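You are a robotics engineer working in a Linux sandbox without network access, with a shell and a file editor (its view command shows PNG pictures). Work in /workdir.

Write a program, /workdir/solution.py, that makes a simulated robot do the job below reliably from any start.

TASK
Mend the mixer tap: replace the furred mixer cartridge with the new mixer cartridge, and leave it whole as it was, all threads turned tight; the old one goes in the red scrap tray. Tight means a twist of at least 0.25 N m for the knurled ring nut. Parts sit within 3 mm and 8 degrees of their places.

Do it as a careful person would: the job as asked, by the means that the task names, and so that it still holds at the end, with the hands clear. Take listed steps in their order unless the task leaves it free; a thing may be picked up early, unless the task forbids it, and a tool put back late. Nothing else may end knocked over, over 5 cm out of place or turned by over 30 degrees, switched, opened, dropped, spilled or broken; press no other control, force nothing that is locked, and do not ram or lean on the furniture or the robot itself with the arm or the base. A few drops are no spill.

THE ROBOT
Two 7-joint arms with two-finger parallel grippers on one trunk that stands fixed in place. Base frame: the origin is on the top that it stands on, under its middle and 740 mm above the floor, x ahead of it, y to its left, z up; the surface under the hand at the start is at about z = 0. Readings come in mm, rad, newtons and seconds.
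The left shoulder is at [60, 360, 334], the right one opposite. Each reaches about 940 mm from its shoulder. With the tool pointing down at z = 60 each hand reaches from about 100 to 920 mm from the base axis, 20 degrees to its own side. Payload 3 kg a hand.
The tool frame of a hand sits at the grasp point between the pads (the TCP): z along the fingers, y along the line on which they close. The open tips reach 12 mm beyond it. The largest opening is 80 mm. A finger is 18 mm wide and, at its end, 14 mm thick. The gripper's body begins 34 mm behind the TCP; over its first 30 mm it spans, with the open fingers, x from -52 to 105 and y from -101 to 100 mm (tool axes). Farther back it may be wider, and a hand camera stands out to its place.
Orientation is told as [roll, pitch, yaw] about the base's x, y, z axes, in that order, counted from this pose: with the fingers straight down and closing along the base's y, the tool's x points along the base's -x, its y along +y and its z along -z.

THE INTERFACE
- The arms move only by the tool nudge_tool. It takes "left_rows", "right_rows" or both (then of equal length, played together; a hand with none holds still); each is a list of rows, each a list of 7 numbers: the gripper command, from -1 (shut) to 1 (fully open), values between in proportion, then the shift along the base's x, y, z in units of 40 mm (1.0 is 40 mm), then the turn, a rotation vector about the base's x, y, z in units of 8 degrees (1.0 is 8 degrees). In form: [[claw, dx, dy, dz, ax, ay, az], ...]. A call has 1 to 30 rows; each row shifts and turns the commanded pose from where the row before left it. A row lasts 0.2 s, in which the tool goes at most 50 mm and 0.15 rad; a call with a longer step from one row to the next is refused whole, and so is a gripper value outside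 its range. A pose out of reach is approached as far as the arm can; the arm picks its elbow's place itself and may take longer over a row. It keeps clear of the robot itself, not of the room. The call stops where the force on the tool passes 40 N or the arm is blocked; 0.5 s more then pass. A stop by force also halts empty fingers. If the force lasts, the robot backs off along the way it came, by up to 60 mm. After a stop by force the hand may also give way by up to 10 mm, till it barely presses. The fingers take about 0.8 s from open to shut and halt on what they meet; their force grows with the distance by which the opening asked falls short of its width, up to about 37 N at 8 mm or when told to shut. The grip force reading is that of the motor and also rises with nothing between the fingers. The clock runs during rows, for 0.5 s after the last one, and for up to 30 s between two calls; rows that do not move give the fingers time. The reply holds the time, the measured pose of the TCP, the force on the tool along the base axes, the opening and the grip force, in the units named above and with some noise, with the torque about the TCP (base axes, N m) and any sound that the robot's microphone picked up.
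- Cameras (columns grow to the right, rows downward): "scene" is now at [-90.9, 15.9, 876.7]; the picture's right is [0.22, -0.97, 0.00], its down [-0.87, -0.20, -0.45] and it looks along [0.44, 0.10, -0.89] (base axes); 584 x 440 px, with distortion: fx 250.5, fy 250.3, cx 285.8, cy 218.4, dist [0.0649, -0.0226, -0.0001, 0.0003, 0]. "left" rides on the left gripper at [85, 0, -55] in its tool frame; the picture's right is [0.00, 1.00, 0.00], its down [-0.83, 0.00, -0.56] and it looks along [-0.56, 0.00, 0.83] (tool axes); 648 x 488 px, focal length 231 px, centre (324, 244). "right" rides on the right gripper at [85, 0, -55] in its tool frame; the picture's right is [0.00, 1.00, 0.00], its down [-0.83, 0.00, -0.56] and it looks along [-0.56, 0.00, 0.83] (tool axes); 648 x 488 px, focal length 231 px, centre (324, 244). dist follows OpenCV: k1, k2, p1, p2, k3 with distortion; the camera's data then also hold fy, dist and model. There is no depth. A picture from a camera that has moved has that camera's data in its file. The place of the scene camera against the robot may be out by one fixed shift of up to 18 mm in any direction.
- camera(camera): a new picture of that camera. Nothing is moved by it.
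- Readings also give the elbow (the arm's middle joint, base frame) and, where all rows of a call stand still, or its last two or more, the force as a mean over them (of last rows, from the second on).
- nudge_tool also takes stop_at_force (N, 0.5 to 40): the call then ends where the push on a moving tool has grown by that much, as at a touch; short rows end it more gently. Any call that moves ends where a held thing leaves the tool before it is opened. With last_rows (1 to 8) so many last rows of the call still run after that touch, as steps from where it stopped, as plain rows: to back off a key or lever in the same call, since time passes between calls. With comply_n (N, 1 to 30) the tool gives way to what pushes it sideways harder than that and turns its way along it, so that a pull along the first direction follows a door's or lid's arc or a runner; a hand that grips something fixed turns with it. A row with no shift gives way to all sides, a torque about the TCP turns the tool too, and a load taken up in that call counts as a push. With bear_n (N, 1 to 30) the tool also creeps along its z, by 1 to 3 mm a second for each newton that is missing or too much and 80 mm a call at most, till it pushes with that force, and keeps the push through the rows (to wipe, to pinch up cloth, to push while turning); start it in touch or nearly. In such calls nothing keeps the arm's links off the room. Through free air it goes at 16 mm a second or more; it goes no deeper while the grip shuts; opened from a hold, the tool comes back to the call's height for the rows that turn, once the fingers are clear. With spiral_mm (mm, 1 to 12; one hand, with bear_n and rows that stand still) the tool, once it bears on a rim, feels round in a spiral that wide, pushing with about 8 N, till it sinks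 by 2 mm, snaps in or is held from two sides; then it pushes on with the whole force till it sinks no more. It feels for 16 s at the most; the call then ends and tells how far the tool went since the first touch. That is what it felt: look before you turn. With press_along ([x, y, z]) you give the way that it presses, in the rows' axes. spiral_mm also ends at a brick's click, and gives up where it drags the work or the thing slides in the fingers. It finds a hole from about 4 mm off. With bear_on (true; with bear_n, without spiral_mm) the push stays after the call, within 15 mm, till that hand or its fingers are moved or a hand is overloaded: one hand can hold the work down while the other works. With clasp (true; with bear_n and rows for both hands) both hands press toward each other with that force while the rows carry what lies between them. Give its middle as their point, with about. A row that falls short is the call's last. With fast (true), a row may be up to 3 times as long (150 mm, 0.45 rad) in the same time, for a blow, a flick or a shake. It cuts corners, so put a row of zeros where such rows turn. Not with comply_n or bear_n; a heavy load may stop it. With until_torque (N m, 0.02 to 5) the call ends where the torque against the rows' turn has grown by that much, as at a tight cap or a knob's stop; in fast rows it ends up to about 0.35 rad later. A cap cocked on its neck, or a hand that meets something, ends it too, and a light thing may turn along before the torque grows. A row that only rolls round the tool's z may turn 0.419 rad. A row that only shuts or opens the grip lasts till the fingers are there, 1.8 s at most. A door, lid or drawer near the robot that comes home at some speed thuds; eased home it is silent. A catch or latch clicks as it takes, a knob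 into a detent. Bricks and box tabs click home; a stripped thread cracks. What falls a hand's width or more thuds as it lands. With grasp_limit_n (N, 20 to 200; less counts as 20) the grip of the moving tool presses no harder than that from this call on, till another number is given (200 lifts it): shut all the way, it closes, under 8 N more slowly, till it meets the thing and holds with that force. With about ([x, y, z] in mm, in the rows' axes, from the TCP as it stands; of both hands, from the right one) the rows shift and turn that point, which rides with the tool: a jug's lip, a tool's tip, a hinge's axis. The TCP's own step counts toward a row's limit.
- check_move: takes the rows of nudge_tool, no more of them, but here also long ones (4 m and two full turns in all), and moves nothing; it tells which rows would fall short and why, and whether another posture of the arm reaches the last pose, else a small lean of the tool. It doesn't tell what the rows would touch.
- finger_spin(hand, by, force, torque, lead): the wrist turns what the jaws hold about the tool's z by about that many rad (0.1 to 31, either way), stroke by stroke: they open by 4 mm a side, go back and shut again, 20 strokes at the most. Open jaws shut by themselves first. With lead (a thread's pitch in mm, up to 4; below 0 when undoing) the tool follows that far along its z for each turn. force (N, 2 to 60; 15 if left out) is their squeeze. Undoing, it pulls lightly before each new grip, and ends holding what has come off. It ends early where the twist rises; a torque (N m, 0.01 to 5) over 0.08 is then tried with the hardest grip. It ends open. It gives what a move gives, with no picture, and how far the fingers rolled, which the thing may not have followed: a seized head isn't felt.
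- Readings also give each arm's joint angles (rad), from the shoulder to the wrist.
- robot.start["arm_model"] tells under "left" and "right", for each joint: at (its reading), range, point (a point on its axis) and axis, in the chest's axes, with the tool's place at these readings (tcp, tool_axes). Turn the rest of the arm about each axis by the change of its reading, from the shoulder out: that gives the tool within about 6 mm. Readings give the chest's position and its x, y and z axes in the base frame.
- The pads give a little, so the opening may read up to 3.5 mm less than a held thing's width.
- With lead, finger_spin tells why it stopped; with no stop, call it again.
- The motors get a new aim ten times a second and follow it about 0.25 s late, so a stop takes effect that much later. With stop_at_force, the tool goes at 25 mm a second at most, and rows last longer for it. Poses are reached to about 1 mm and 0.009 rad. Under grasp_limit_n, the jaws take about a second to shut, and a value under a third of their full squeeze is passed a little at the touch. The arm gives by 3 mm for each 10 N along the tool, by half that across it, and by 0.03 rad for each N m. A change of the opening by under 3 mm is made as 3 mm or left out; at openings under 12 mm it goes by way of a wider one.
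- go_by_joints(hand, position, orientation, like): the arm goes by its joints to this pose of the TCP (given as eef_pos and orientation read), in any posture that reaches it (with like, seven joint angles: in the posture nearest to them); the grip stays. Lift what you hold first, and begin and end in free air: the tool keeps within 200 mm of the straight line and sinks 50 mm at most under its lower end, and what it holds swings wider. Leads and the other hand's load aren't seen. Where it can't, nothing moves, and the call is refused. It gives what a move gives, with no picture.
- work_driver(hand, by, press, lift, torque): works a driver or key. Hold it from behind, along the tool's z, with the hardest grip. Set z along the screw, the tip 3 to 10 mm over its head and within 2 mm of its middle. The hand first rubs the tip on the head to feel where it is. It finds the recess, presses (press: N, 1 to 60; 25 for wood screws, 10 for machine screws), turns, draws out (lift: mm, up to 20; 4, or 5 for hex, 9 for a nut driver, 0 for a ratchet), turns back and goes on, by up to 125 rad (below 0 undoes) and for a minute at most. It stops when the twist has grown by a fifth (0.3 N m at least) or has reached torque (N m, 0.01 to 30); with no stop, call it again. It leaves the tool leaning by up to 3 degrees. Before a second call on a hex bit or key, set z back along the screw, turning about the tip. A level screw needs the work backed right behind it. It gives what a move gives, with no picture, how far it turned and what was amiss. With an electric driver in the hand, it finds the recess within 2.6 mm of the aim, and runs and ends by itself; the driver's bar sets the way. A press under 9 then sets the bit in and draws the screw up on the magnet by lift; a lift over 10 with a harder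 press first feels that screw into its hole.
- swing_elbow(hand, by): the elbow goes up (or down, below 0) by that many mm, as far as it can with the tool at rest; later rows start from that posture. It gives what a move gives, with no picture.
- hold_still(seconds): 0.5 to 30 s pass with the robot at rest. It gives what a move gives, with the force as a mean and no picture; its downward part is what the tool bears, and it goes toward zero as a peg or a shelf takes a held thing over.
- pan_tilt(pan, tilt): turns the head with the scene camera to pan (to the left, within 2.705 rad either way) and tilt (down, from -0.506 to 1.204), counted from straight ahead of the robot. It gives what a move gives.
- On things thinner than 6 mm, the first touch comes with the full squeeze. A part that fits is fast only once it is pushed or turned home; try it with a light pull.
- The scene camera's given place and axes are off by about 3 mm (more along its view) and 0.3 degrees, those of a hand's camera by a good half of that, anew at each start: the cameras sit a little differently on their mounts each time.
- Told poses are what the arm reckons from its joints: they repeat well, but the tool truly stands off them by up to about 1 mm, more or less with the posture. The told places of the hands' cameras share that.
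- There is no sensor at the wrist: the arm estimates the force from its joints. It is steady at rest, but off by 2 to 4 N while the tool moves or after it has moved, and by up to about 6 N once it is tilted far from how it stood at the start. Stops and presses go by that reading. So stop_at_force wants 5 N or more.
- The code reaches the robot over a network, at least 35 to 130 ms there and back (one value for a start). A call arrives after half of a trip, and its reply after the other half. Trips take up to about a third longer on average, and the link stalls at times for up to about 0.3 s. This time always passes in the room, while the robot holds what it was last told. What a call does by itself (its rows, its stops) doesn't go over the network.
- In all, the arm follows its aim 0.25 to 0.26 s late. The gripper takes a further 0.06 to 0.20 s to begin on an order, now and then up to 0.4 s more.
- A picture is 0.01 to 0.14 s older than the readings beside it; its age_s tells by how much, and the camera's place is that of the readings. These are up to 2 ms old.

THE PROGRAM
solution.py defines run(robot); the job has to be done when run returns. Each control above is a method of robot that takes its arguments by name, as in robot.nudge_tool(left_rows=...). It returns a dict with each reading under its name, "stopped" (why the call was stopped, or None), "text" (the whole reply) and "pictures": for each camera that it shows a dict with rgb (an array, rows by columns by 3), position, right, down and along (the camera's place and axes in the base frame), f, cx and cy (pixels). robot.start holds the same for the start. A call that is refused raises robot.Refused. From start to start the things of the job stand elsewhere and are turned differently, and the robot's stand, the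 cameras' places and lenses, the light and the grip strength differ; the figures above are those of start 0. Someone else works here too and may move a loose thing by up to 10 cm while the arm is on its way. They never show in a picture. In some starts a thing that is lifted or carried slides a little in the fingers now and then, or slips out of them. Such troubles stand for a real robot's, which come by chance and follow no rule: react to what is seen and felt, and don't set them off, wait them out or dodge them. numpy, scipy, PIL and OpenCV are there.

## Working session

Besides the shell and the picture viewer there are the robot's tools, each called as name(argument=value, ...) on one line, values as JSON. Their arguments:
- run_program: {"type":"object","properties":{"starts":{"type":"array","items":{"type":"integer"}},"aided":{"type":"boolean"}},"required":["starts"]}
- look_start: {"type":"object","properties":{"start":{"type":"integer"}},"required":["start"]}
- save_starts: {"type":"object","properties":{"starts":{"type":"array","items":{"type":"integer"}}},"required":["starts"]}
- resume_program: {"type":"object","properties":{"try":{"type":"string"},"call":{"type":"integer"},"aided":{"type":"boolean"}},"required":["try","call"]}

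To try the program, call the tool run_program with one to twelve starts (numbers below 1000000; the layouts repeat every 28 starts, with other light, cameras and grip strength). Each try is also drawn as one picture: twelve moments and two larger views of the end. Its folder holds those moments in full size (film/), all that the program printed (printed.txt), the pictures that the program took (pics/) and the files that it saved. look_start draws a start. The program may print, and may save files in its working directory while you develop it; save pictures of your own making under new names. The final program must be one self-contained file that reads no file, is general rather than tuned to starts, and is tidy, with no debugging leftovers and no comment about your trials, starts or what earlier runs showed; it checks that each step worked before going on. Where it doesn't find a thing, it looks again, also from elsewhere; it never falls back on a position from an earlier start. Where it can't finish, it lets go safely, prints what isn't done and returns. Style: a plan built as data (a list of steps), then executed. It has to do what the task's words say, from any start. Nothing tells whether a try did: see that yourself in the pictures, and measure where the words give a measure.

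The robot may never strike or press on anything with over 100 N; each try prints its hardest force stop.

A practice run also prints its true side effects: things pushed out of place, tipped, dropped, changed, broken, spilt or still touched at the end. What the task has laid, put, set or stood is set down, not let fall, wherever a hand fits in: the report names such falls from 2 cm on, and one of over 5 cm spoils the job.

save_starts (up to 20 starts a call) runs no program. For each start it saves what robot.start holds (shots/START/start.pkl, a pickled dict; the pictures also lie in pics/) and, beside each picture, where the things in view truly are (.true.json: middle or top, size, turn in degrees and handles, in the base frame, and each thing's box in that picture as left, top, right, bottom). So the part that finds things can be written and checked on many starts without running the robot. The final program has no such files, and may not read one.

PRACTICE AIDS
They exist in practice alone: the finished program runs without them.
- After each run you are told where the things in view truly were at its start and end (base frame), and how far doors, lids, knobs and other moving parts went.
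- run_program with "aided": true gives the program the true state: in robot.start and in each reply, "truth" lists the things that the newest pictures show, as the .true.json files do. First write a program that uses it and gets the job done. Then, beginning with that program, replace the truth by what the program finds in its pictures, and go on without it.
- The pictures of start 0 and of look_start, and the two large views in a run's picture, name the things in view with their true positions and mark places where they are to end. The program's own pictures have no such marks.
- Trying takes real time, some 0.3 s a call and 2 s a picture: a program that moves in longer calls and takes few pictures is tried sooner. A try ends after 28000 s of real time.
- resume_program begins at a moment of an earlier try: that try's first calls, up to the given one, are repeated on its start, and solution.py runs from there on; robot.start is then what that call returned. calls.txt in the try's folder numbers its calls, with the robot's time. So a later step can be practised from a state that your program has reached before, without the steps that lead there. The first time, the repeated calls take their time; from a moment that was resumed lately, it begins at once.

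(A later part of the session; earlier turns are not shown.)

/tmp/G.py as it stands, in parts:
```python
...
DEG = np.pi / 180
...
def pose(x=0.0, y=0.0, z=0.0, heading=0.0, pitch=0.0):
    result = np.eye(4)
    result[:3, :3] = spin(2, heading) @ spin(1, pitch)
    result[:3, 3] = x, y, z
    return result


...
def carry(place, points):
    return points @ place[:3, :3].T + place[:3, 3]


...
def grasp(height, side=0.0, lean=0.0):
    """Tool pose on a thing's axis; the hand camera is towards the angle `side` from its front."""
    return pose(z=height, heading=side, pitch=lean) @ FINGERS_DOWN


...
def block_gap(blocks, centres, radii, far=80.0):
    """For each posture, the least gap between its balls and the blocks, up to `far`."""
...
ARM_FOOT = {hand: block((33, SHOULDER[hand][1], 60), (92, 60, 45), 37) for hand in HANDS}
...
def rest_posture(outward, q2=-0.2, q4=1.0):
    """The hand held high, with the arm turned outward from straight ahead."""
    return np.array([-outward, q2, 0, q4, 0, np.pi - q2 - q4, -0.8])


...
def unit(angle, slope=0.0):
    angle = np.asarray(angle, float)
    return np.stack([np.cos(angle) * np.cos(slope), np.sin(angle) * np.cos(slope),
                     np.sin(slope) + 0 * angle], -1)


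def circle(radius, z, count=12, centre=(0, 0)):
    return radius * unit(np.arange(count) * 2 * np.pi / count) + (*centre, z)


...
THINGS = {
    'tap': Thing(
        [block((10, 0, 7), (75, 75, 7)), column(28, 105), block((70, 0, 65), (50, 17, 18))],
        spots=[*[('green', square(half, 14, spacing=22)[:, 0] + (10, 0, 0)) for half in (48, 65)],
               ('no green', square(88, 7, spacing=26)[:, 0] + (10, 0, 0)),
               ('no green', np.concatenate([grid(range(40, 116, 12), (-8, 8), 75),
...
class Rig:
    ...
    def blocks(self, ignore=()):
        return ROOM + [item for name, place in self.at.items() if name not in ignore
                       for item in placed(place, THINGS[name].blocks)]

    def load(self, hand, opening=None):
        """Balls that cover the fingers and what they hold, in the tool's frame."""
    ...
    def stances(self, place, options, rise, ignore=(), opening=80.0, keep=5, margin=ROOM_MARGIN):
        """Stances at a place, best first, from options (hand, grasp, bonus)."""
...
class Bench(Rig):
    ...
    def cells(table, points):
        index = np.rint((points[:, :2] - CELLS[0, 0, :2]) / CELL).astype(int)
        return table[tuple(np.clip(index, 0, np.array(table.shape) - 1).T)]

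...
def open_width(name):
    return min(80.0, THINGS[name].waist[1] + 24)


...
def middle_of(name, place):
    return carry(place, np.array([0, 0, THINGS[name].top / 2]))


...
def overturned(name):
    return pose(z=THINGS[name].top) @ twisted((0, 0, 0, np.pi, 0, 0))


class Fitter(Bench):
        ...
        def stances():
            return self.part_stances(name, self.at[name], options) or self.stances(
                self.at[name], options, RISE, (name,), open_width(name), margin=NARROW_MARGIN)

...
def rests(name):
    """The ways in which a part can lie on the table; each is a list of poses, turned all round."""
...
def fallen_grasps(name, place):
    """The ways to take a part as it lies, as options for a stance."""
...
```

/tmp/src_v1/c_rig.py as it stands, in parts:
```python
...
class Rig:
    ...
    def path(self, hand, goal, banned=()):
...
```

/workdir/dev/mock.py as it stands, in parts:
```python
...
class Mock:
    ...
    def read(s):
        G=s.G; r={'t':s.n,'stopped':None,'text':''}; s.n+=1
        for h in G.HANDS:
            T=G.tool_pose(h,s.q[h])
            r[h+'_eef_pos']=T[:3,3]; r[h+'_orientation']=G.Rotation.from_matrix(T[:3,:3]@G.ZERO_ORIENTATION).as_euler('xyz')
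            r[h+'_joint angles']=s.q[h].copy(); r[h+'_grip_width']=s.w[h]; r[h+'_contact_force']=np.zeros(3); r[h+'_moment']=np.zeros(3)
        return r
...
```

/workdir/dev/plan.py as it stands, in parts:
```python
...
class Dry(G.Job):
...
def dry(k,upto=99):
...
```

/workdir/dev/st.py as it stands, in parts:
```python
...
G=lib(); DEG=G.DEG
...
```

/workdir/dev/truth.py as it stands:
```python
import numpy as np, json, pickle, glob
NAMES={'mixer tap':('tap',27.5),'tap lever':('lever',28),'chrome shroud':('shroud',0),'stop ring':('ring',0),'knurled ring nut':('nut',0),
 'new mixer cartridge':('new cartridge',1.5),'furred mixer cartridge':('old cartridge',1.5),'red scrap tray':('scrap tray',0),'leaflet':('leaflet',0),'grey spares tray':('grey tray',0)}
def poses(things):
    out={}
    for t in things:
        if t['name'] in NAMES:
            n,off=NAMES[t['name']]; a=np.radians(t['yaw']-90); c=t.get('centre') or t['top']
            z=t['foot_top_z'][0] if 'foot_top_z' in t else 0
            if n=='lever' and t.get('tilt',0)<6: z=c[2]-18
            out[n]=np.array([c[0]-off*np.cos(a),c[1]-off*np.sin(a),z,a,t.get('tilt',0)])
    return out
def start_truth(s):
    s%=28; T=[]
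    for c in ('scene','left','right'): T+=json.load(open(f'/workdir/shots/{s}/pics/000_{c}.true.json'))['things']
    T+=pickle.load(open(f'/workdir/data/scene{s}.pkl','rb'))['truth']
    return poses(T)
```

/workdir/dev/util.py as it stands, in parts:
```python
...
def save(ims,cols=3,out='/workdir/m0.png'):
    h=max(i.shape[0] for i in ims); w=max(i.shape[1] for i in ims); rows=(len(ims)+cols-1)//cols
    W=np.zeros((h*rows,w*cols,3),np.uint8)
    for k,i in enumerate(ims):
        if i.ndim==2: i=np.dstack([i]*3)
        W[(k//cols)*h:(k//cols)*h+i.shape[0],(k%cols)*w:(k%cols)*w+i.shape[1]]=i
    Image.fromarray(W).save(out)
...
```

```bash
cd /workdir && cat dev/mock.py dev/util.py; sed -n 1,60p dev/plan.py; ls shots | tr '\n' ' '; ls runs | tail -50 | tr '\n' ' '
```

```text
import pickle, numpy as np
class Mock:
    class Refused(Exception): pass
    def __init__(s,G,start):
        s.G=G; s.start=pickle.load(open(f'/workdir/shots/{start}/start.pkl','rb'))
        s.q={h:np.array(s.start[h+'_joint angles']) for h in G.HANDS}; s.w={h:80. for h in G.HANDS}; s.n=0; s.log=[]
    def read(s):
        G=s.G; r={'t':s.n,'stopped':None,'text':''}; s.n+=1
        for h in G.HANDS:
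            T=G.tool_pose(h,s.q[h])
            r[h+'_eef_pos']=T[:3,3]; r[h+'_orientation']=G.Rotation.from_matrix(T[:3,:3]@G.ZERO_ORIENTATION).as_euler('xyz')
            r[h+'_joint angles']=s.q[h].copy(); r[h+'_grip_width']=s.w[h]; r[h+'_contact_force']=np.zeros(3); r[h+'_moment']=np.zeros(3)
        return r
    def nudge_tool(s,**k):
        for h in s.G.HANDS:
            R=k.get(h+'_rows')
            if R is None: continue
            R=np.array(R); d=R[:,1:].sum(0)*([40]*3+[8*np.pi/180]*3)
            s.q[h]=s.G.follow(h,s.q[h],d)[-1]; s.w[h]=(R[-1,0]+1)*40
        return s.read()
    def go_by_joints(s,hand,position,orientation,like):
        s.log.append((hand,s.q[hand].copy(),np.array(like))); s.q[hand]=np.array(like); return s.read()
    def pan_tilt(s,**k): return s.read()
    def camera(s,**k): return {}
import sys,json,glob,pickle,os
import numpy as np, cv2
from PIL import Image
def load(f):
    f=f.replace('.png','').replace('.json','')
    d=json.load(open(f+'.json')); d={k:(np.array(v) if isinstance(v,list) else v) for k,v in d.items()}
    d['rgb']=np.array(Image.open(f+'.png').convert('RGB')); return d
def lib(*parts):
    import types
    m=types.ModuleType('G'); sys.modules['G']=m
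    src=''.join(open(f).read() for f in sorted(glob.glob('/workdir/src/*.py')) if not parts or os.path.basename(f)[0] in parts)
    open('/tmp/G.py','w').write(src); exec(compile(src,'/tmp/G.py','exec'),m.__dict__); m.tilt_of=lambda p:np.arccos(min(1.0,abs(p[2,2]))); return m
def save(ims,cols=3,out='/workdir/m0.png'):
    h=max(i.shape[0] for i in ims); w=max(i.shape[1] for i in ims); rows=(len(ims)+cols-1)//cols
    W=np.zeros((h*rows,w*cols,3),np.uint8)
    for k,i in enumerate(ims):
        if i.ndim==2: i=np.dstack([i]*3)
        W[(k//cols)*h:(k//cols)*h+i.shape[0],(k%cols)*w:(k%cols)*w+i.shape[1]]=i
    Image.fromarray(W).save(out)
def dots(im,px,col,s=1,o=(0,0),r=1):
    for p in np.reshape(px,(-1,2)):
        if np.isfinite(p).all() and abs(p).max()<5000: cv2.circle(im,tuple(int(round(x*16)) for x in ((p-o+.5)*s-.5)),int(r*16),col,-1,cv2.LINE_AA,4)
"""Dry run of the planning on the true layouts. usage: plan.py [starts]"""
import sys; sys.path.insert(0,'/workdir/dev')
from st import *
from truth import start_truth
from multiprocessing import Pool
class Blind:
    def has(s,c,p): return np.zeros(len(p))
    def in_sight(s,p,b): return np.ones(len(p),bool)
class Dry(G.Job):
    def look(s,c): return Blind()
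    def sight(s,*a): return 0
    def sight_held(s,*a): pass
    def sight_stem(s,*a): pass
    def sits(s,*a): s.rise(s.hand,G.HOVER); return True
    def call(s,control,**k): s.reading=getattr(s.robot,control)(**k)
    def shut_on(s,hand,name): s.opening[hand]=23.8 if 'cart' in name and (np.linalg.inv(s.at[name])@s.aim)[2,3]<60 else G.THINGS[name].width; s.step(hand,np.zeros(3))
    def set_down(s,place):
        t=place@np.linalg.inv(s.in_hand); s.move(s.holder,t); s.let_go(place); s.rise(s.holder,t[2,3]+G.RISE)
        s.note.append(f'@{place[0,3]:.0f},{place[1,3]:.0f}')
    def press(s,*a): pass
    def get_to(s,r,place):
        n=len(s.robot.log); ok=super().get_to(r,place)
        s.note.append(f'{r.hand[0]}{r.merit:.0f}'+(f'L{G.tilt_of(r.hold)/DEG:.0f}' if G.tilt_of(r.hold)>.1 else '')+('' if ok else '!')+('j' if s.held and any(l[0]==r.hand for l in s.robot.log[n:]) else '')); return ok
    def survey(s):
        up=s.rows('left',(0,0,200),25); s.call('nudge_tool',left_rows=up,right_rows=up)
        for h in G.HANDS*2: s.rest(h)
        d=pickle.load(open(f'/workdir/data/scene{s.k}.pkl','rb')); v=G.Bench.look(type('X',(),dict(robot=type('R',(),dict(camera=lambda **k:{'pictures':{'scene':d['pictures']['scene'] if 'pictures' in d else d['pic']}})),joints=s.joints,mounts=s.mounts)),'scene')
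        s.map_table(v); T=start_truth(s.k)
        s.spot('leaflet',v)
        for n in ('tap','scrap tray','new cartridge'): s.at[n]=G.pose(*T[n][:2],4*(n=='new cartridge'),T[n][3])
        s.first_view,s.first_places=v,dict(s.at); s.spares_tray=s.at['new cartridge']; s.mounted=list(G.STACK); s.at.update({n:s.at['tap']@G.pose(z=G.THINGS[n].seat) for n in G.STACK})
    def measure_tap(s):
        st,_=s.hover('tap',lambda:s.at['tap'],lambda:s.tap_stances(s.at['tap'],[(h,G.grasp(G.TURNING_HEIGHT,a*DEG),0) for h in G.HANDS for a in range(0,360,20)])); s.hand=st.hand
    def unscrew(s):
        for stroke in s.strokes(1): s.hold(s.hand,'nut',G.raised(s.at['nut'],4.8)); return s.rise(s.hand,G.HOVER)
    def tighten(s):
        for stroke in s.strokes(-1): s.note.append(f'{stroke/DEG:.0f}deg'); s.grip(s.hand,66); return s.rise(s.hand,G.HOVER)
    def find_lug(s):
        if s.lug_seen: return
        seen=np.zeros(4,bool); sides=[G.pose(heading=k*np.pi/2) for k in range(4)]; P=s.at['new cartridge']
        def faces(side,eye,least):
            ray=G.carry(np.linalg.inv(side),eye)-G.LUG_ROOT.mean(0); return ray[0]>least*np.linalg.norm(ray)
        for _ in range(5):
            s.view_from(P,lambda eye:30*sum(faces(sd,eye,.28) for sd,k in zip(sides,seen) if not k))
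            h=s.note[-1][0]; eye=G.carry(s.tool('left' if h=='l' else 'right'),G.CAMERA)
            seen|=[faces(P@sd,eye,.2) for sd in sides]
            if seen[0] or seen.sum()==3: s.lug_seen=True; return
        raise G.Failure('lug')
def dry(k,upto=99):
    m=Mock(G,k); m.check_move=lambda **k:{'text':''}; job=Dry(m); job.k=k; job.note=[]; t0=time.process_time(); slow=[]
    for w,a,*r in G.PLAN[:upto]:
        t=time.process_time(); job.missed=[]
        try: getattr(job,a.__name__)(*r)
        except G.Failure as e: job.note.append(f'FAIL {w}: {e}'); break
        if time.process_time()-t>15: job.note.append(f'[{time.process_time()-t:.0f}s]')
        job.note.append('|')
    return job,time.process_time()-t0
def one(k):
    job,t=dry(k); return f'{k}: {t:.0f}s '+' '.join(job.note).replace(' |','|')
if __name__=='__main__':
0 1 10 11 12 13 14 15 16 17 18 19 2 20 21 22 23 24 25 26 27 3 4 5 6 7 8 9 040_start62 040_start64 040_start66 040_start68 040_start71 040_start72 040_start73 040_start76 041_start61 042_start61 043_start61 044_start61 045_start61 046_start61 047_start101 047_start77 047_start78 047_start79 047_start80 047_start81 047_start82 047_start83 047_start85 047_start88 047_start91 047_start95 048_start1002 048_start1003 048_start1004 048_start1005 048_start1006 048_start1007 048_start1008 048_start1009 048_start1010 048_start1011 048_start1012 048_start1013 049_start1014 049_start1015 049_start1016 049_start1017 049_start1018 049_start1019 049_start1020 049_start1021 049_start1022 049_start1023 049_start1024 049_start1025 
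```

```bash
cd /workdir && cat dev/z_debug.py; cat dev/x.sh; cat dev/ed.py; cat runs/049_start1015/printed.txt runs/049_start1022/printed.txt; grep -l "left the fingers" runs/*/printed.txt | wc -l; ls runs | wc -l
```

```text
# ======================================================================== development logging
import time as _time, pickle as _pickle, traceback as _tb, sys as _sys
np.set_printoptions(precision=2, suppress=True, linewidth=220)
_log = open('log.txt', 'w')
_S = {'truth': {}, 'n': 0, 'job': None}
_NAMES = {'mixer tap': ('tap', 27.5), 'tap lever': ('lever', 28), 'chrome shroud': ('shroud', 0), 'stop ring': ('ring', 0), 'knurled ring nut': ('nut', 0),
          'new mixer cartridge': ('new cartridge', 1.5), 'furred mixer cartridge': ('old cartridge', 1.5), 'red scrap tray': ('scrap tray', 0), 'leaflet': ('leaflet', 0), 'grey spares tray': ('grey tray', 0)}
def tilt_of(place): return np.arccos(min(1.0, abs(place[2, 2])))
def _L(*a): print(*a, file=_log, flush=True)
def _P(p): return f'[{p[0,3]:.1f} {p[1,3]:.1f} {p[2,3]:.1f} h{heading_of(p)/DEG:.1f} t{tilt_of(p)/DEG:.1f}]'
def _vs(name, p):
    t = _S['truth'].get(name)
    if t is None: return ''
    per = THINGS[name].period
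    return f'ERR {name}: {p[0,3]-t[0]:.1f} {p[1,3]-t[1]:.1f} {p[2,3]-t[2]:.1f} {wrap(heading_of(p)-t[3], per)/DEG if per else 0:.1f} tilt {t[4]}'
class _Robot:
    def __init__(s, r): s.r = r; s.start = r.start; s.Refused = r.Refused
    def __getattr__(s, name):
        def f(**k):
            _S['n'] += 1
            if name in ('nudge_tool', 'go_by_joints') and _S.get('drop'):
                r = _S['drop'](s, name, k)
                if r: return r
            try: r = getattr(s.r, name)(**k)
            except s.r.Refused as e:
                _L(f'#{_S["n"]} {name} REFUSED {e}'); raise
            if name == 'camera':
                _S['truth'] = {}
                for t in r.get('truth', []):
                    if t['name'] in _NAMES:
                        n, off = _NAMES[t['name']]; a = (t['yaw'] - 90) * DEG; c = t.get('centre') or t['top']
                        z = t['foot_top_z'][0] if 'foot_top_z' in t else 0
                        if n == 'lever' and t.get('tilt', 0) < 6: z = c[2] - 18 + 0.5 * t.get('tilt', 0)
                        _S['truth'][n] = (c[0] - off * np.cos(a), c[1] - off * np.sin(a), z, a, t.get('tilt', 0))
                _L(f'#{_S["n"]} PIC {k["camera"]}', ' '.join(f'{n[:5]}({t[0]:.0f},{t[1]:.0f},{t[2]:.0f},h{t[3]/DEG:.0f},t{t[4]})' for n, t in _S['truth'].items()))
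                j = _S['job']
                _S.setdefault('pics', []).append(dict(n=_S['n'], cam=k['camera'], truth=r.get('truth'), at=dict(j.at), held=j.held, in_hand=None if j.in_hand is None else j.in_hand.copy(), mounted=list(j.mounted),
                    mount=j.mounts[k['camera']], q={h: j.joints(h) for h in HANDS}, tool=j.tool(k['camera']) if k['camera'] != 'scene' else None))
                _pickle.dump(_S['pics'], open('pics.pkl', 'wb'))
                return r
            if name == 'check_move':
                if 'short' in r['text']: _L(f'#{_S["n"]} check', r['text'][:150])
                return r
            h = k.get('hand') or ('left' if 'left_rows' in k else 'right' if 'right_rows' in k else _S['job'].hand or 'right')
            what = ''
            if h + '_rows' in k:
                R = np.array(k[h + '_rows']); what = f'g{(R[-1,0]+1)*40:.0f} d{R[:,1:4].sum(0)*40} r{R[:,4:].sum(0)*8} n{len(R)} ' + ' '.join(f'{a}={b}' for a, b in k.items() if 'rows' not in a)
            heard = [l for l in r['text'].split('\n') if l.startswith('heard')]
            _L(f'#{_S["n"]} {name[:5]} {h[0]} {what} -> t{r["t"]} p{np.array(r[h+"_eef_pos"])} o{np.array(r[h+"_orientation"])/DEG} F{np.array(r[h+"_contact_force"])} M{r[h+"_moment"][2]} w{r[h+"_grip_width"]}',
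               f'q{np.array(r[h+"_joint angles"])}' if name == 'go_by_joints' else '', *heard, ('STOP ' + r['stopped'][:260]) if r['stopped'] else '')
            return r
        return f
def _wrap(cls, name, after=None, before=True):
    old = getattr(cls, name)
    def new(self, *a, **k):
        if before: _L(f'>> {name}', *[x for x in a if isinstance(x, str)])
        t = _time.process_time(); r = old(self, *a, **k)
        if after: _L('   ', name, after(self, r, *a), f'{_time.process_time()-t:.1f}s')
        return r
    setattr(cls, name, new)
_fit, _search = fit_edges, search
def fit_edges(views, edges, place, *a, **k):
    r = _fit(views, edges, place, *a, **k); _L(f'      fit {_P(place)} -> {_P(r[0])} q{r[2]:.2f}', difference(np.eye(4), r[1]) * (1, 1, 1, 57, 57, 57) if not np.allclose(r[1], np.eye(4)) else ''); return r
def search(*a, **k):
    r = _search(*a, **k); _L(f'      search {_P(r[0])} s{r[1]:.2f}'); return r
_wrap(Bench, 'sight', lambda s, r, n, *a: f'{_P(s.at[n])} moved {r:.1f} {_vs(n, s.at[n])}', False)
_wrap(Bench, 'sight_held', lambda s, r, *a: f'in hand {s.in_hand[:3,3]} {_vs(s.held, s.tool(s.holder) @ s.in_hand)}', False)
_wrap(Bench, 'sight_stem', lambda s, r, *a: 'STEM ' + _vs(s.mounted[0], s.at[s.mounted[0]]), False)
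_wrap(Rig, 'get_to', lambda s, ok, r, *a: f'{ok} {r.hand} side {heading_of(r.hold @ FINGERS_DOWN)/DEG:.0f} lean {tilt_of(r.hold)/DEG:.0f} merit {r.merit:.0f} at {_P(a[0])}', False)
for _n in ('set_down', 'park', 'put_on', 'pick_up', 'sits'): _wrap(Fitter, _n)
_wrap(Fitter, 'clings', lambda s, r, *a: f'CLING={r}', False)
_wrap(Rescuer, 'match', lambda s, r, n, *a: f'{_P(r[0])} up{r[0][2,2]:.2f} score {r[1]:.2f}', False)
_wrap(Rescuer, 'examine', lambda s, r, n, near, e: f'near {_P(near)} -> {_P(r[0])} up{r[0][2,2]:.2f} score {r[1]:.2f}', False)
for _n in ('recover', 'hand_over'): _wrap(Rescuer, _n)
def _guard(cls, name):
    old = getattr(cls, name)
    def new(self, *a, **k):
        try: return old(self, *a, **k)
        except Exception as e:
            _dump(self, e); raise
    setattr(cls, name, new)
def _dump(job, e):
    _L('FAILED', repr(e), [f'{x.name}:{x.lineno}' for x in _tb.extract_tb(e.__traceback__) if x.name not in ('f', 'new')])
    _S['fails'] = _S.get('fails', 0) + 1
    _pickle.dump({k: ({a: b for a, b in v.items() if a not in ('pictures', 'arm_model')} if k == 'reading' else v) for k, v in job.__dict__.items() if k not in ('robot', 'first_view')}, open(f'state{_S["fails"]}.pkl', 'wb'))
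_guard(Rescuer, 'recover')
def _step(words, action):
    def f(job, *a):
        _S['job'] = job; _L('=====', words)
        try: return action(job, *a)
        except Exception as e:
            _dump(job, e); raise
    return f
PLAN[:] = [(w, _step(w, a), *r) for w, a, *r in PLAN]
_run = run
def run(robot): _run(_Robot(robot))
#!/bin/sh
# usage: x.sh script.py : library + logging + a dev run()
cd /workdir; cat src/*.py dev/z_debug.py $1 > solution.py; python3 -m py_compile solution.py
import glob
def sub(f,a,b):
    f=glob.glob(f'/workdir/src/{f}*.py')[0] if '/' not in f else f
    s=open(f).read(); assert s.count(a)==1,(f,a,s.count(a)); open(f,'w').write(s.replace(a,b))
def between(f,a,b,new):
    f=glob.glob(f'/workdir/src/{f}*.py')[0] if '/' not in f else f
    s=open(f).read(); assert s.count(a)==1,(f,a,s.count(a)); i=s.index(a); j=s.index(b,i+1) if b else len(s); open(f,'w').write(s[:i]+new+s[j:])
Trying to put the lever on: the lever has left the fingers.
The tap is mended.
Trying to put the stop ring on: the ring is not to be seen.
Trying to put the stop ring on: no arm can get there.
The tap is mended.
32
185
```

```bash
cd /workdir && cat > dev/t52.py <<'E'
"""Coverage of fallen poses. usage: t52.py"""
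import sys; sys.path.insert(0,'/workdir/dev')
from plan import *
import os
def state(k):
    f=f'/tmp/dry{k}.pkl'
    if not os.path.exists(f):
        job,_=dry(k,6)
        pickle.dump({a:b for a,b in job.__dict__.items() if a not in ('robot','first_view','reading')},open(f,'wb'))
    m=Mock(G,k); m.check_move=lambda **k:{'text':''}
    for h in G.HANDS: m.q[h]=G.rest_posture(110*DEG)
    job=Dry(m); job.__dict__.update(pickle.load(open(f,'rb'))); job.reading=m.read(); job.missed=[]
    return job
def samples(job,k,name,n):
    rng=np.random.default_rng(k*7+len(name)); out=[]; R=list(G.rests(name))
    job.at.pop(name,None); job.mounted=[m for m in job.mounted if m!=name]
    B=np.array(G.THINGS[name].balls)
    while len(out)<n:
        r=220*np.sqrt(rng.uniform()); a=rng.uniform(0,7)
        ways=R[1:] if 'cart' in name else R
        rest=ways[rng.integers(len(ways))][0]
        p=G.pose(*(job.at['tap'][:2,3]+r*G.unit(a)[:2]),0,rng.uniform(0,2*np.pi))@rest
        pts=G.carry(p,G.THINGS[name].edges[::5,0])
        if G.block_gap(job.blocks()+G.TRUNK+list(G.ARM_FOOT.values()),pts[None],np.zeros(len(pts)))[0]<0: continue
        if job.cells(job.table_top,p[None,:3,3])[0]==0: continue
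        out.append(p)
    return out
def can(job,name,p,opts):
    return bool(job.stances(p,opts,G.RISE,(name,),G.open_width(name),1,margin=G.NARROW_MARGIN))
def one(k):
    res={}
    for name in ('old cartridge','nut','ring','shroud','lever'):
        job=state(k); res[name]=[]
        for p in samples(job,k,name,12):
            job.at[name]=p; res[name].append((p,can(job,name,p,G.fallen_grasps(name,p))))
    return k,res
if __name__=='__main__':
    with Pool(2) as P: R=dict(P.map(one,range(0,28,2),1))
    pickle.dump(R,open('/tmp/cover.pkl','wb'))
    for name in R[0]:
        L=[x for r in R.values() for x in r[name]]
        for lab,f in (('up',lambda z:z>.7),('down',lambda z:z<-.7),('side',lambda z:abs(z)<=.7)):
            S=[ok for p,ok in L if f(p[2,2])]
            if S: print(name,lab,len(S),np.mean(S))
E
time OMP_NUM_THREADS=1 timeout 570 python dev/t52.py
```

```text
real	9m30.019s
user	0m0.894s
sys	0m0.102s
```

```bash
cd /workdir && pkill -f t52.py; ls /tmp/dry*.pkl; cat > /tmp/q.py <<'E'
import sys; sys.path.insert(0,'/workdir/dev')
from t52 import *
job=state(0); print(job.at.keys(), job.note)
t=time.time(); S=samples(job,0,'old cartridge',5); print(time.time()-t)
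for p in S:
    t=time.time(); job.at['old cartridge']=p; print(p[:3,3],can(job,'old cartridge',p,G.fallen_grasps('old cartridge',p)),time.time()-t)
E
OMP_NUM_THREADS=1 timeout 100 python /tmp/q.py
```

```text
/tmp/dry0.pkl
/tmp/dry10.pkl
/tmp/dry12.pkl
/tmp/dry14.pkl
/tmp/dry16.pkl
/tmp/dry18.pkl
/tmp/dry2.pkl
/tmp/dry20.pkl
/tmp/dry22.pkl
/tmp/dry24.pkl
/tmp/dry26.pkl
/tmp/dry4.pkl
/tmp/dry6.pkl
/tmp/dry8.pkl
dict_keys(['leaflet', 'tap', 'scrap tray', 'new cartridge', 'old cartridge', 'lever', 'ring', 'shroud', 'nut']) ['|', 'r28', '|', 'r35', 'r20', '@400,-130', '|', 'r34', 'r24', '@460,-210', '|', 'r34', 'r12', '@300,70', '|', 'r162', 'r13', '@280,250', '|']
0.034178733825683594
[-58.1  244.48  17.4 ] True 0.5004003047943115
[-66.83  93.7   17.5 ] False 0.49446845054626465
[319.22 280.97  17.4 ] True 0.40613889694213867
[128.37 -92.29  17.4 ] False 0.5012392997741699
[-0.73 90.76 17.5 ] True 0.5557830333709717
```

```bash
cd /workdir && time OMP_NUM_THREADS=1 timeout 570 python dev/t52.py
```

```text
old cartridge side 168 0.5297619047619048
nut up 61 0.7049180327868853
nut down 46 0.7391304347826086
nut side 61 0.6229508196721312
ring up 41 0.5853658536585366
ring side 127 0.3779527559055118
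shroud up 56 0.8928571428571429
shroud down 56 0.8571428571428571
shroud side 56 0.5535714285714286
lever up 46 0.5434782608695652
lever down 49 0.8163265306122449
lever side 73 0.3972602739726027
real	8m57.561s
user	17m20.298s
sys	0m3.567s
```

```bash
cd /workdir && for f in $(grep -l "left the fingers" runs/0[34]*/printed.txt); do d=$(dirname $f); echo "== $d: $(grep 'left the fingers' $f | sed 's/Trying to //' | tr '\n' ';') $(tail -1 $f | cut -c1-20)"; grep -E "^    examine" $d/log.txt | awk '{s=$(NF-1); if (s>1.28) print}' | cut -c1-150 | head -3; grep -m1 "sight \[.*moved" $d/log.txt | cut -c1-60; done 2>/dev/null | head -150
```

```text
== runs/032_start20:     raise Failure(f'the {name} has left the fingers');<run_path>.Failure: the nut has left the fingers; <run_path>.Failure: 
    sight [228.1 131.0 0.0 h173.1 t0.0] moved 13.6 ERR tap: 
== runs/033_start22: new cartridge the new cartridge has left the fingers; new cartridge [ 406.
    sight [522.2 45.0 0.0 h161.7 t0.0] moved 13.3 ERR tap: 1
== runs/034_start1: take the lever off: the lever has left the fingers.;take the stop ring off: the ring has left the fingers.; Not done: take the s
    examine near [258.9 130.4 0.0 h0.0 t0.0] -> [248.9 135.3 -0.2 h71.4 t0.2] up1.00 score 1.80 25.7s
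    examine near [156.7 123.5 70.0 h0.0 t0.0] -> [157.1 124.1 13.7 h43.8 t1.3] up1.00 score 2.14 19.2s
    examine near [157.1 124.1 70.0 h0.0 t0.0] -> [157.1 124.5 13.8 h44.3 t0.9] up1.00 score 2.16 18.6s
    sight [120.4 166.0 0.0 h152.2 t0.0] moved 8.5 ERR tap: 2
== runs/034_start13: take the lever off: the lever has left the fingers.;unscrew the ring nut: the nut has left the fingers.; The tap is mended.
    examine near [409.0 -153.7 0.0 h0.0 t0.0] -> [405.7 -156.4 0.1 h78.2 t0.1] up1.00 score 1.64 28.2s
    examine near [230.5 93.4 70.0 h0.0 t0.0] -> [231.4 94.1 102.9 h-169.3 t1.4] up1.00 score 1.49 19.9s
    sight [229.7 95.7 0.0 h-169.8 t0.0] moved 12.3 ERR tap: 
== runs/034_start15: take the stop ring off: the ring has left the fingers.;take the shroud off: the shroud has left the fingers.;unscrew the ring nut: the nut has left the fingers.;put the new cartridge in: the new cartridge has left the fingers.; Not done: put the ne
    examine near [176.0 198.2 70.0 h0.0 t0.0] -> [175.9 198.1 126.8 h-168.8 t1.0] up1.00 score 1.48 23.7s
    examine near [176.1 198.3 70.0 h0.0 t0.0] -> [176.2 198.5 93.8 h-167.3 t0.3] up1.00 score 1.56 13.3s
    examine near [174.7 198.2 70.0 h0.0 t0.0] -> [177.2 197.0 110.7 h-169.4 t11.3] up0.98 score 1.70 24.5s
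    sight [176.0 197.2 0.0 h-169.9 t0.0] moved 7.9 ERR tap: 
== runs/034_start23: take the lever off: the lever has left the fingers.;take the stop ring off: the ring has left the fingers.;take the shroud off: the shroud has left the fingers.; The tap is mended.
    examine near [461.1 -110.6 0.0 h0.0 t0.0] -> [468.1 -113.0 0.2 h-147.3 t0.8] up1.00 score 1.67 23.7s
    examine near [279.6 290.0 0.0 h0.0 t0.0] -> [279.5 289.5 0.1 h-0.7 t0.7] up1.00 score 2.19 16.4s
    examine near [214.0 145.2 70.0 h0.0 t0.0] -> [214.3 144.2 94.4 h169.9 t0.6] up1.00 score 1.61 18.4s
    sight [213.7 147.5 0.0 h171.7 t0.0] moved 12.9 ERR tap: 
== runs/034_start9: take the shroud off: the shroud has left the fingers.;put the ring nut on: the nut has left the fingers.; The tap is mended.
    examine near [227.2 63.9 70.0 h0.0 t0.0] -> [227.8 63.7 94.1 h161.6 t0.7] up1.00 score 1.62 15.1s
    examine near [528.4 -339.8 0.0 h0.0 t0.0] -> [528.2 -339.9 0.0 h-0.4 t0.7] up1.00 score 1.99 13.7s
    sight [227.5 64.1 0.0 h161.3 t0.0] moved 14.8 ERR tap: -
== runs/035_start0: take the lever off: the lever has left the fingers.;put the furred cartridge in the scrap tray: the old cartridge has left the fingers.;put the new cartridge in: the new cartridge has left the fingers.; The tap is mended.
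    examine near [219.0 85.0 0.0 h0.0 t0.0] -> [245.7 37.9 -0.3 h114.3 t0.4] up1.00 score 1.71 31.0s
    examine near [250.0 100.0 0.0 h0.0 t0.0] -> [187.2 60.3 14.4 h47.1 t59.1] up0.51 score 1.53 40.2s
    examine near [187.2 60.3 0.0 h0.0 t0.0] -> [187.3 60.4 13.9 h54.1 t58.4] up0.52 score 1.58 39.9s
    sight [161.2 158.2 0.0 h-165.0 t0.0] moved 8.0 ERR tap: 
== runs/035_start11: take the stop ring off: the ring has left the fingers.; Not done: take the s
    examine near [225.1 -67.6 70.0 h0.0 t0.0] -> [224.2 -66.2 13.7 h44.0 t1.8] up1.00 score 1.84 30.6s
    sight [177.5 -92.5 0.0 h-64.7 t0.0] moved 5.5 ERR tap: 1
== runs/035_start16: take the lever off: the lever has left the fingers.;take the stop ring off: the ring has left the fingers.; Not done: take the s
    examine near [190.0 120.0 0.0 h0.0 t0.0] -> [222.6 117.2 24.4 h-71.3 t89.7] up-0.00 score 1.65 33.5s
    examine near [370.0 -90.0 0.0 h0.0 t0.0] -> [387.1 -152.7 31.3 h-126.1 t2.9] up-1.00 score 1.43 35.2s
    examine near [187.7 174.7 0.0 h0.0 t0.0] -> [187.8 175.1 14.6 h-10.4 t0.6] up1.00 score 2.11 27.8s
    sight [118.1 204.7 0.0 h-154.3 t0.0] moved 19.8 ERR tap:
== runs/035_start17: take the lever off: the lever has left the fingers.;take the stop ring off: the ring has left the fingers.; Not done: take the s
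    examine near [541.1 16.9 0.0 h0.0 t0.0] -> [543.3 21.1 -0.6 h-50.4 t0.7] up1.00 score 1.58 35.1s
    examine near [370.0 -280.0 0.0 h0.0 t0.0] -> [364.3 -294.1 10.8 h64.4 t36.6] up0.80 score 1.97 27.0s
    examine near [364.3 -294.1 0.0 h0.0 t0.0] -> [364.3 -294.3 10.9 h65.6 t37.4] up0.79 score 1.84 33.5s
    sight [414.7 -83.3 0.0 h175.6 t0.0] moved 4.2 ERR tap: 2
== runs/035_start22: take the stop ring off: the ring has left the fingers.;take the shroud off: the shroud has left the fingers.; Not done: take the s
    examine near [560.0 -110.0 0.0 h0.0 t0.0] -> [561.1 -124.8 -0.1 h-20.2 t0.5] up1.00 score 1.80 28.8s
    sight [522.0 45.0 0.0 h161.8 t0.0] moved 13.4 ERR tap: 1
== runs/035_start3: take the lever off: the lever has left the fingers.; Not done: take the l
    examine near [190.0 190.0 0.0 h0.0 t0.0] -> [217.8 208.8 29.5 h-174.2 t4.1] up-1.00 score 1.65 33.2s
    examine near [217.8 208.8 0.0 h0.0 t0.0] -> [217.8 208.6 29.6 h163.9 t3.5] up-1.00 score 1.64 34.5s
    examine near [217.8 208.6 0.0 h0.0 t0.0] -> [217.9 208.9 29.8 h157.3 t4.1] up-1.00 score 1.62 35.5s
    sight [110.5 192.3 0.0 h-171.2 t0.0] moved 9.5 ERR tap: 
== runs/035_start4: take the lever off: the lever has left the fingers.;take the shroud off: the shroud has left the fingers.; Not done: take the s
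    examine near [204.1 -56.8 0.0 h0.0 t0.0] -> [200.9 -55.2 14.3 h-64.4 t0.9] up1.00 score 1.60 34.4s
    examine near [243.5 -83.7 0.0 h0.0 t0.0] -> [189.4 -66.8 45.4 h-90.7 t4.0] up-1.00 score 1.42 13.6s
    examine near [189.4 -66.8 0.0 h0.0 t0.0] -> [189.5 -66.7 44.6 h-108.3 t6.0] up-0.99 score 1.40 13.5s
    sight [117.6 -69.6 0.0 h-47.6 t0.0] moved 20.2 ERR tap: 
== runs/036_start10: unscrew the ring nut: the nut has left the fingers.; The tap is mended.
    examine near [335.1 -51.1 0.0 h0.0 t0.0] -> [334.8 -50.4 -0.1 h-144.3 t1.1] up1.00 score 1.30 24.8s
    examine near [320.0 -50.0 0.0 h0.0 t0.0] -> [333.2 -51.5 -0.6 h-143.2 t1.8] up1.00 score 1.32 36.8s
    examine near [333.7 -51.7 0.0 h0.0 t0.0] -> [334.6 -50.1 -0.4 h-144.6 t2.0] up1.00 score 1.33 28.1s
    sight [226.8 187.4 0.0 h-160.5 t0.0] moved 11.2 ERR tap:
== runs/036_start17: take the stop ring off: the ring has left the fingers.;put the shroud on: the shroud has left the fingers.; The tap is mended.
    examine near [600.4 -149.8 0.0 h0.0 t0.0] -> [603.1 -142.2 -0.8 h91.3 t0.6] up1.00 score 1.82 16.0s
    examine near [540.5 -210.5 0.0 h0.0 t0.0] -> [541.4 -211.2 -1.0 h3.0 t0.5] up1.00 score 1.92 9.3s
    sight [408.1 -83.8 0.0 h175.6 t0.0] moved 6.3 ERR tap: 1
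== runs/036_start2: unscrew the ring nut: the nut has left the fingers.;unscrew the ring nut: the nut has left the fingers.; The tap is mended.
    examine near [228.4 174.3 0.0 h0.0 t0.0] -> [193.6 166.4 31.9 h-125.0 t1.3] up-1.00 score 1.63 8.8s
    examine near [235.5 158.9 0.0 h0.0 t0.0] -> [198.0 172.4 32.2 h-138.8 t3.2] up-1.00 score 1.66 8.7s
    sight [135.8 176.4 0.0 h-168.8 t0.0] moved 8.8 ERR tap: 
== runs/036_start3: put the ring nut on: the nut has left the fingers.; The tap is mended.
    examine near [560.7 -210.2 0.0 h0.0 t0.0] -> [538.8 -247.7 19.0 h105.5 t0.6] up-1.00 score 1.85 10.2s
    sight [110.3 192.4 0.0 h-171.3 t0.0] moved 9.7 ERR tap: 
== runs/036_start8: take the lever off: the lever has left the fingers.;unscrew the ring nut: the nut has left the fingers.;put the lever on: the lever has left the fingers.; The tap is mended.
    examine near [610.0 -440.0 0.0 h0.0 t0.0] -> [641.0 -465.3 29.3 h-124.8 t5.4] up-1.00 score 1.54 18.8s
    examine near [190.9 146.6 70.0 h0.0 t0.0] -> [191.1 147.3 103.0 h-166.4 t0.9] up1.00 score 1.54 20.3s
    examine near [486.5 479.8 0.0 h0.0 t0.0] -> [501.7 533.5 29.4 h2.9 t4.3] up-1.00 score 1.59 14.4s
    sight [190.1 147.5 0.0 h-166.2 t0.0] moved 14.2 ERR tap:
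== runs/039_start42: put the new cartridge in: the new cartridge has left the fingers.; The tap is mended.
    examine near [251.5 413.3 0.0 h0.0 t0.0] -> [264.8 426.5 20.8 h41.5 t85.8] up0.07 score 1.51 43.8s
    examine near [287.4 -207.9 0.0 h0.0 t0.0] -> [277.2 -204.9 14.9 h-137.6 t88.6] up0.02 score 1.40 24.4s
    sight [186.1 145.1 0.0 h162.8 t0.0] moved 15.9  0.3s
== runs/039_start54: take the stop ring off: the ring has left the fingers.; The tap is mended.
    examine near [460.5 -131.3 0.0 h0.0 t0.0] -> [475.8 -113.6 -0.4 h-26.5 t1.4] up1.00 score 1.68 20.9s
    sight [149.8 179.4 0.0 h176.6 t0.0] moved 14.6  0.6s
== runs/040_start60: take the lever off: the lever has left the fingers.; The tap is mended.
    examine near [360.8 -30.1 0.0 h0.0 t0.0] -> [360.8 -73.6 -0.8 h89.5 t0.5] up1.00 score 1.55 25.7s
    sight [115.9 -70.5 0.0 h-47.6 t0.0] moved 7.5  0.8s
== runs/040_start72: put the ring nut on: the nut has left the fingers.; The tap is mended.
    examine near [440.0 -169.4 0.0 h0.0 t0.0] -> [435.3 -132.1 -1.6 h-1.4 t0.8] up1.00 score 1.93 10.6s
    sight [121.1 205.5 0.0 h-154.2 t0.0] moved 9.3  0.6s
== runs/048_start1008: take the stop ring off: the ring has left the fingers.;put the furred cartridge in the scrap tray: the old cartridge has left the fingers.; The tap is mended.
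    examine near [252.6 45.7 0.0 h0.0 t0.0] -> [253.9 63.0 -1.1 h34.2 t0.4] up1.00 score 2.20 24.8s
    examine near [161.0 159.1 70.0 h0.0 t0.0] -> [160.0 159.0 74.3 h-167.3 t0.6] up1.00 score 1.50 35.8s
    sight [157.7 159.9 0.0 h-165.0 t0.0] moved 12.4  1.1s
== runs/048_start1010: put the new cartridge in: the new cartridge has left the fingers.;put the new cartridge in: the new cartridge has left the fingers.;put the new cartridge in: the new cartridge has left the fingers.;put the lever on: the lever has left the fingers.; The tap is mended.
    examine near [218.4 408.7 0.0 h0.0 t0.0] -> [217.2 408.7 4.0 h72.0 t0.2] up1.00 score 1.86 21.0s
    examine near [237.8 334.5 0.0 h0.0 t0.0] -> [233.1 290.8 18.0 h85.8 t88.0] up-0.03 score 1.71 20.8s
    examine near [250.0 270.0 0.0 h0.0 t0.0] -> [259.5 278.3 17.4 h84.6 t88.8] up-0.02 score 1.66 22.6s
    sight [132.8 181.2 0.0 h-168.9 t0.0] moved 18.0  0.9s
== runs/049_start1015: put the lever on: the lever has left the fingers.; The tap is mended.
    examine near [294.4 -174.8 0.0 h0.0 t0.0] -> [314.4 -157.7 29.3 h169.4 t5.5] up-1.00 score 1.37 21.9s
    sight [147.0 184.4 0.0 h-178.3 t0.0] moved 19.4  0.6s
== runs/049_start1021: put the furred cartridge in the scrap tray: the old cartridge has left the fingers.; Not done: put the fu
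    examine near [200.0 190.0 0.0 h0.0 t0.0] -> [254.9 244.2 16.0 h-36.3 t89.8] up-0.00 score 1.56 20.3s
    examine near [254.9 244.2 0.0 h0.0 t0.0] -> [254.5 244.3 17.3 h-34.8 t88.3] up-0.03 score 1.42 21.6s
    examine near [254.5 244.3 0.0 h0.0 t0.0] -> [254.9 244.3 16.6 h-31.7 t89.4] up-0.01 score 1.36 22.0s
    sight [232.7 93.2 0.0 h-169.6 t0.0] moved 9.6  0.7s
```

```bash
cd /workdir && cat > /tmp/m.py <<'E'
import sys; sys.path.insert(0,'/workdir/dev')
from t52 import *
R=pickle.load(open('/tmp/cover.pkl','rb')); ims=[]
for k in list(R)[:12]:
    job=state(k); im=np.full((400,400,3),255,np.uint8); c=job.at['tap'][:2,3]
    def px(p): return (int(200-(p[1]-c[1])*0.66),int(200-(p[0]-c[0])*0.66))
    xs=np.arange(400); P=np.stack(np.meshgrid(c[0]-(xs-200)/.66,c[1]-(xs-200)/.66,indexing='ij'),-1).reshape(-1,2)
    for z,col in ((7,200),(65,150),(110,110)):
        g=G.block_gap(job.blocks(('old cartridge',))+G.TRUNK+list(G.ARM_FOOT.values()),np.c_[P,np.full(len(P),z)][:,None],np.zeros(1)).reshape(400,400); im[g<0]=col
    for name,col in zip(R[k],range(5)):
        for p,ok in R[k][name]:
            m=G.middle_of(name,p); cv2.circle(im,px(m),4,(0,170,0) if ok else (230,0,0),-1); cv2.putText(im,name[0]+('|' if abs(p[2,2])<.7 else ''),(px(m)[0]+4,px(m)[1]),0,.35,(0,0,0))
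    cv2.putText(im,f'{k} {c.round()}',(3,14),0,.5,(0,0,200)); ims.append(im)
save(ims,4)
E
OMP_NUM_THREADS=1 python /tmp/m.py
```

```text
(no output)
```

View /workdir/m0.png

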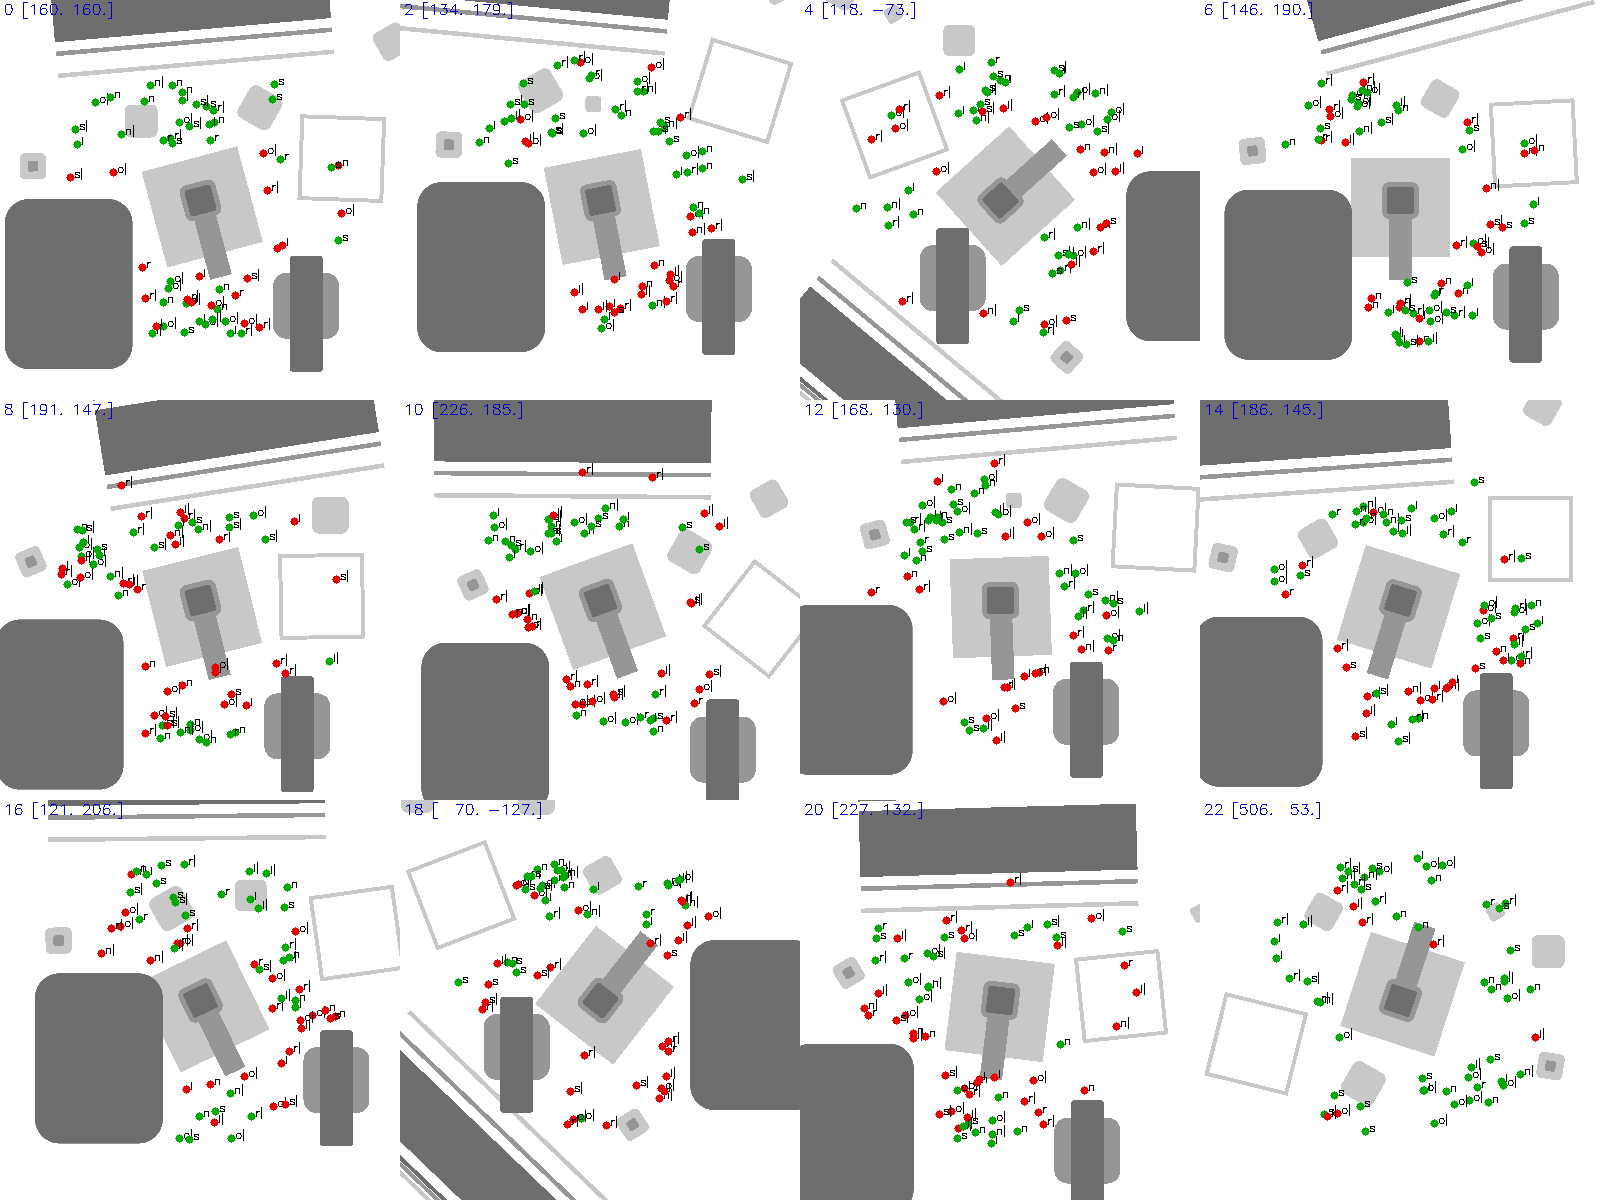

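```bash
cd /workdir && cat > dev/t53.py <<'E'
import sys; sys.path.insert(0,'/workdir/dev')
from t52 import *
from itertools import product
R=pickle.load(open('/tmp/cover.pkl','rb'))
def side(name,place,leans,rolls,waist=None,back=5):
    part=G.THINGS[name]; end=G.overturned(name) if name=='lever' else np.eye(4)
    w=G.carry(end,np.array([0,0,part.waist[0]]))[2] if waist is None else waist; up=(place@end)[2]; sd=np.arctan2(-up[1],-up[0])
    return [(h,end@G.grasp(w,sd+r*DEG,-l*DEG)@G.pose(z=-back,heading=t),0) for h in G.HANDS for l,r,t in product(leans,rolls,(0,np.pi))]
def one(k):
    out=[]
    for name in ('old cartridge','nut','ring','shroud','lever'):
        job=state(k); job.mounted=[m for m in job.mounted if m!=name]
        for p,ok in R[k][name]:
            if ok or abs(p[2,2])>.7: continue
            job.at[name]=p; r={}
            r['rolls']=can(job,name,p,side(name,p,(55,70,90) if name!='lever' else (70,80,90),(-10,10,-35,35)))
            r['leans']=can(job,name,p,side(name,p,(105,120,135),(0,-20,20)))
            r['both']=r['rolls'] or r['leans'] or can(job,name,p,side(name,p,(105,125),(-10,10,-35,35)))
            if 'cart' in name: r['body']=can(job,name,p,side(name,p,(50,70,90,110,130),(0,-20,20),20))
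            out.append((name,r))
    return out
if __name__=='__main__':
    with Pool(2) as P: O=sum(P.map(one,list(R),1),[])
    for name in ('old cartridge','nut','ring','shroud','lever'):
        L=[r for n,r in O if n==name]; print(name,len(L),{a:sum(r[a] for r in L) for a in L[0]},sum(any(r.values()) for r in L))
E
time OMP_NUM_THREADS=1 timeout 570 python dev/t53.py
```

```text
old cartridge 79 {'rolls': 5, 'leans': 11, 'both': 13, 'body': 25} 30
nut 23 {'rolls': 0, 'leans': 3, 'both': 3} 3
ring 79 {'rolls': 5, 'leans': 9, 'both': 12} 12
shroud 25 {'rolls': 2, 'leans': 3, 'both': 4} 4
lever 44 {'rolls': 14, 'leans': 16, 'both': 22} 22
real	2m22.678s
user	4m34.470s
sys	0m1.067s
```

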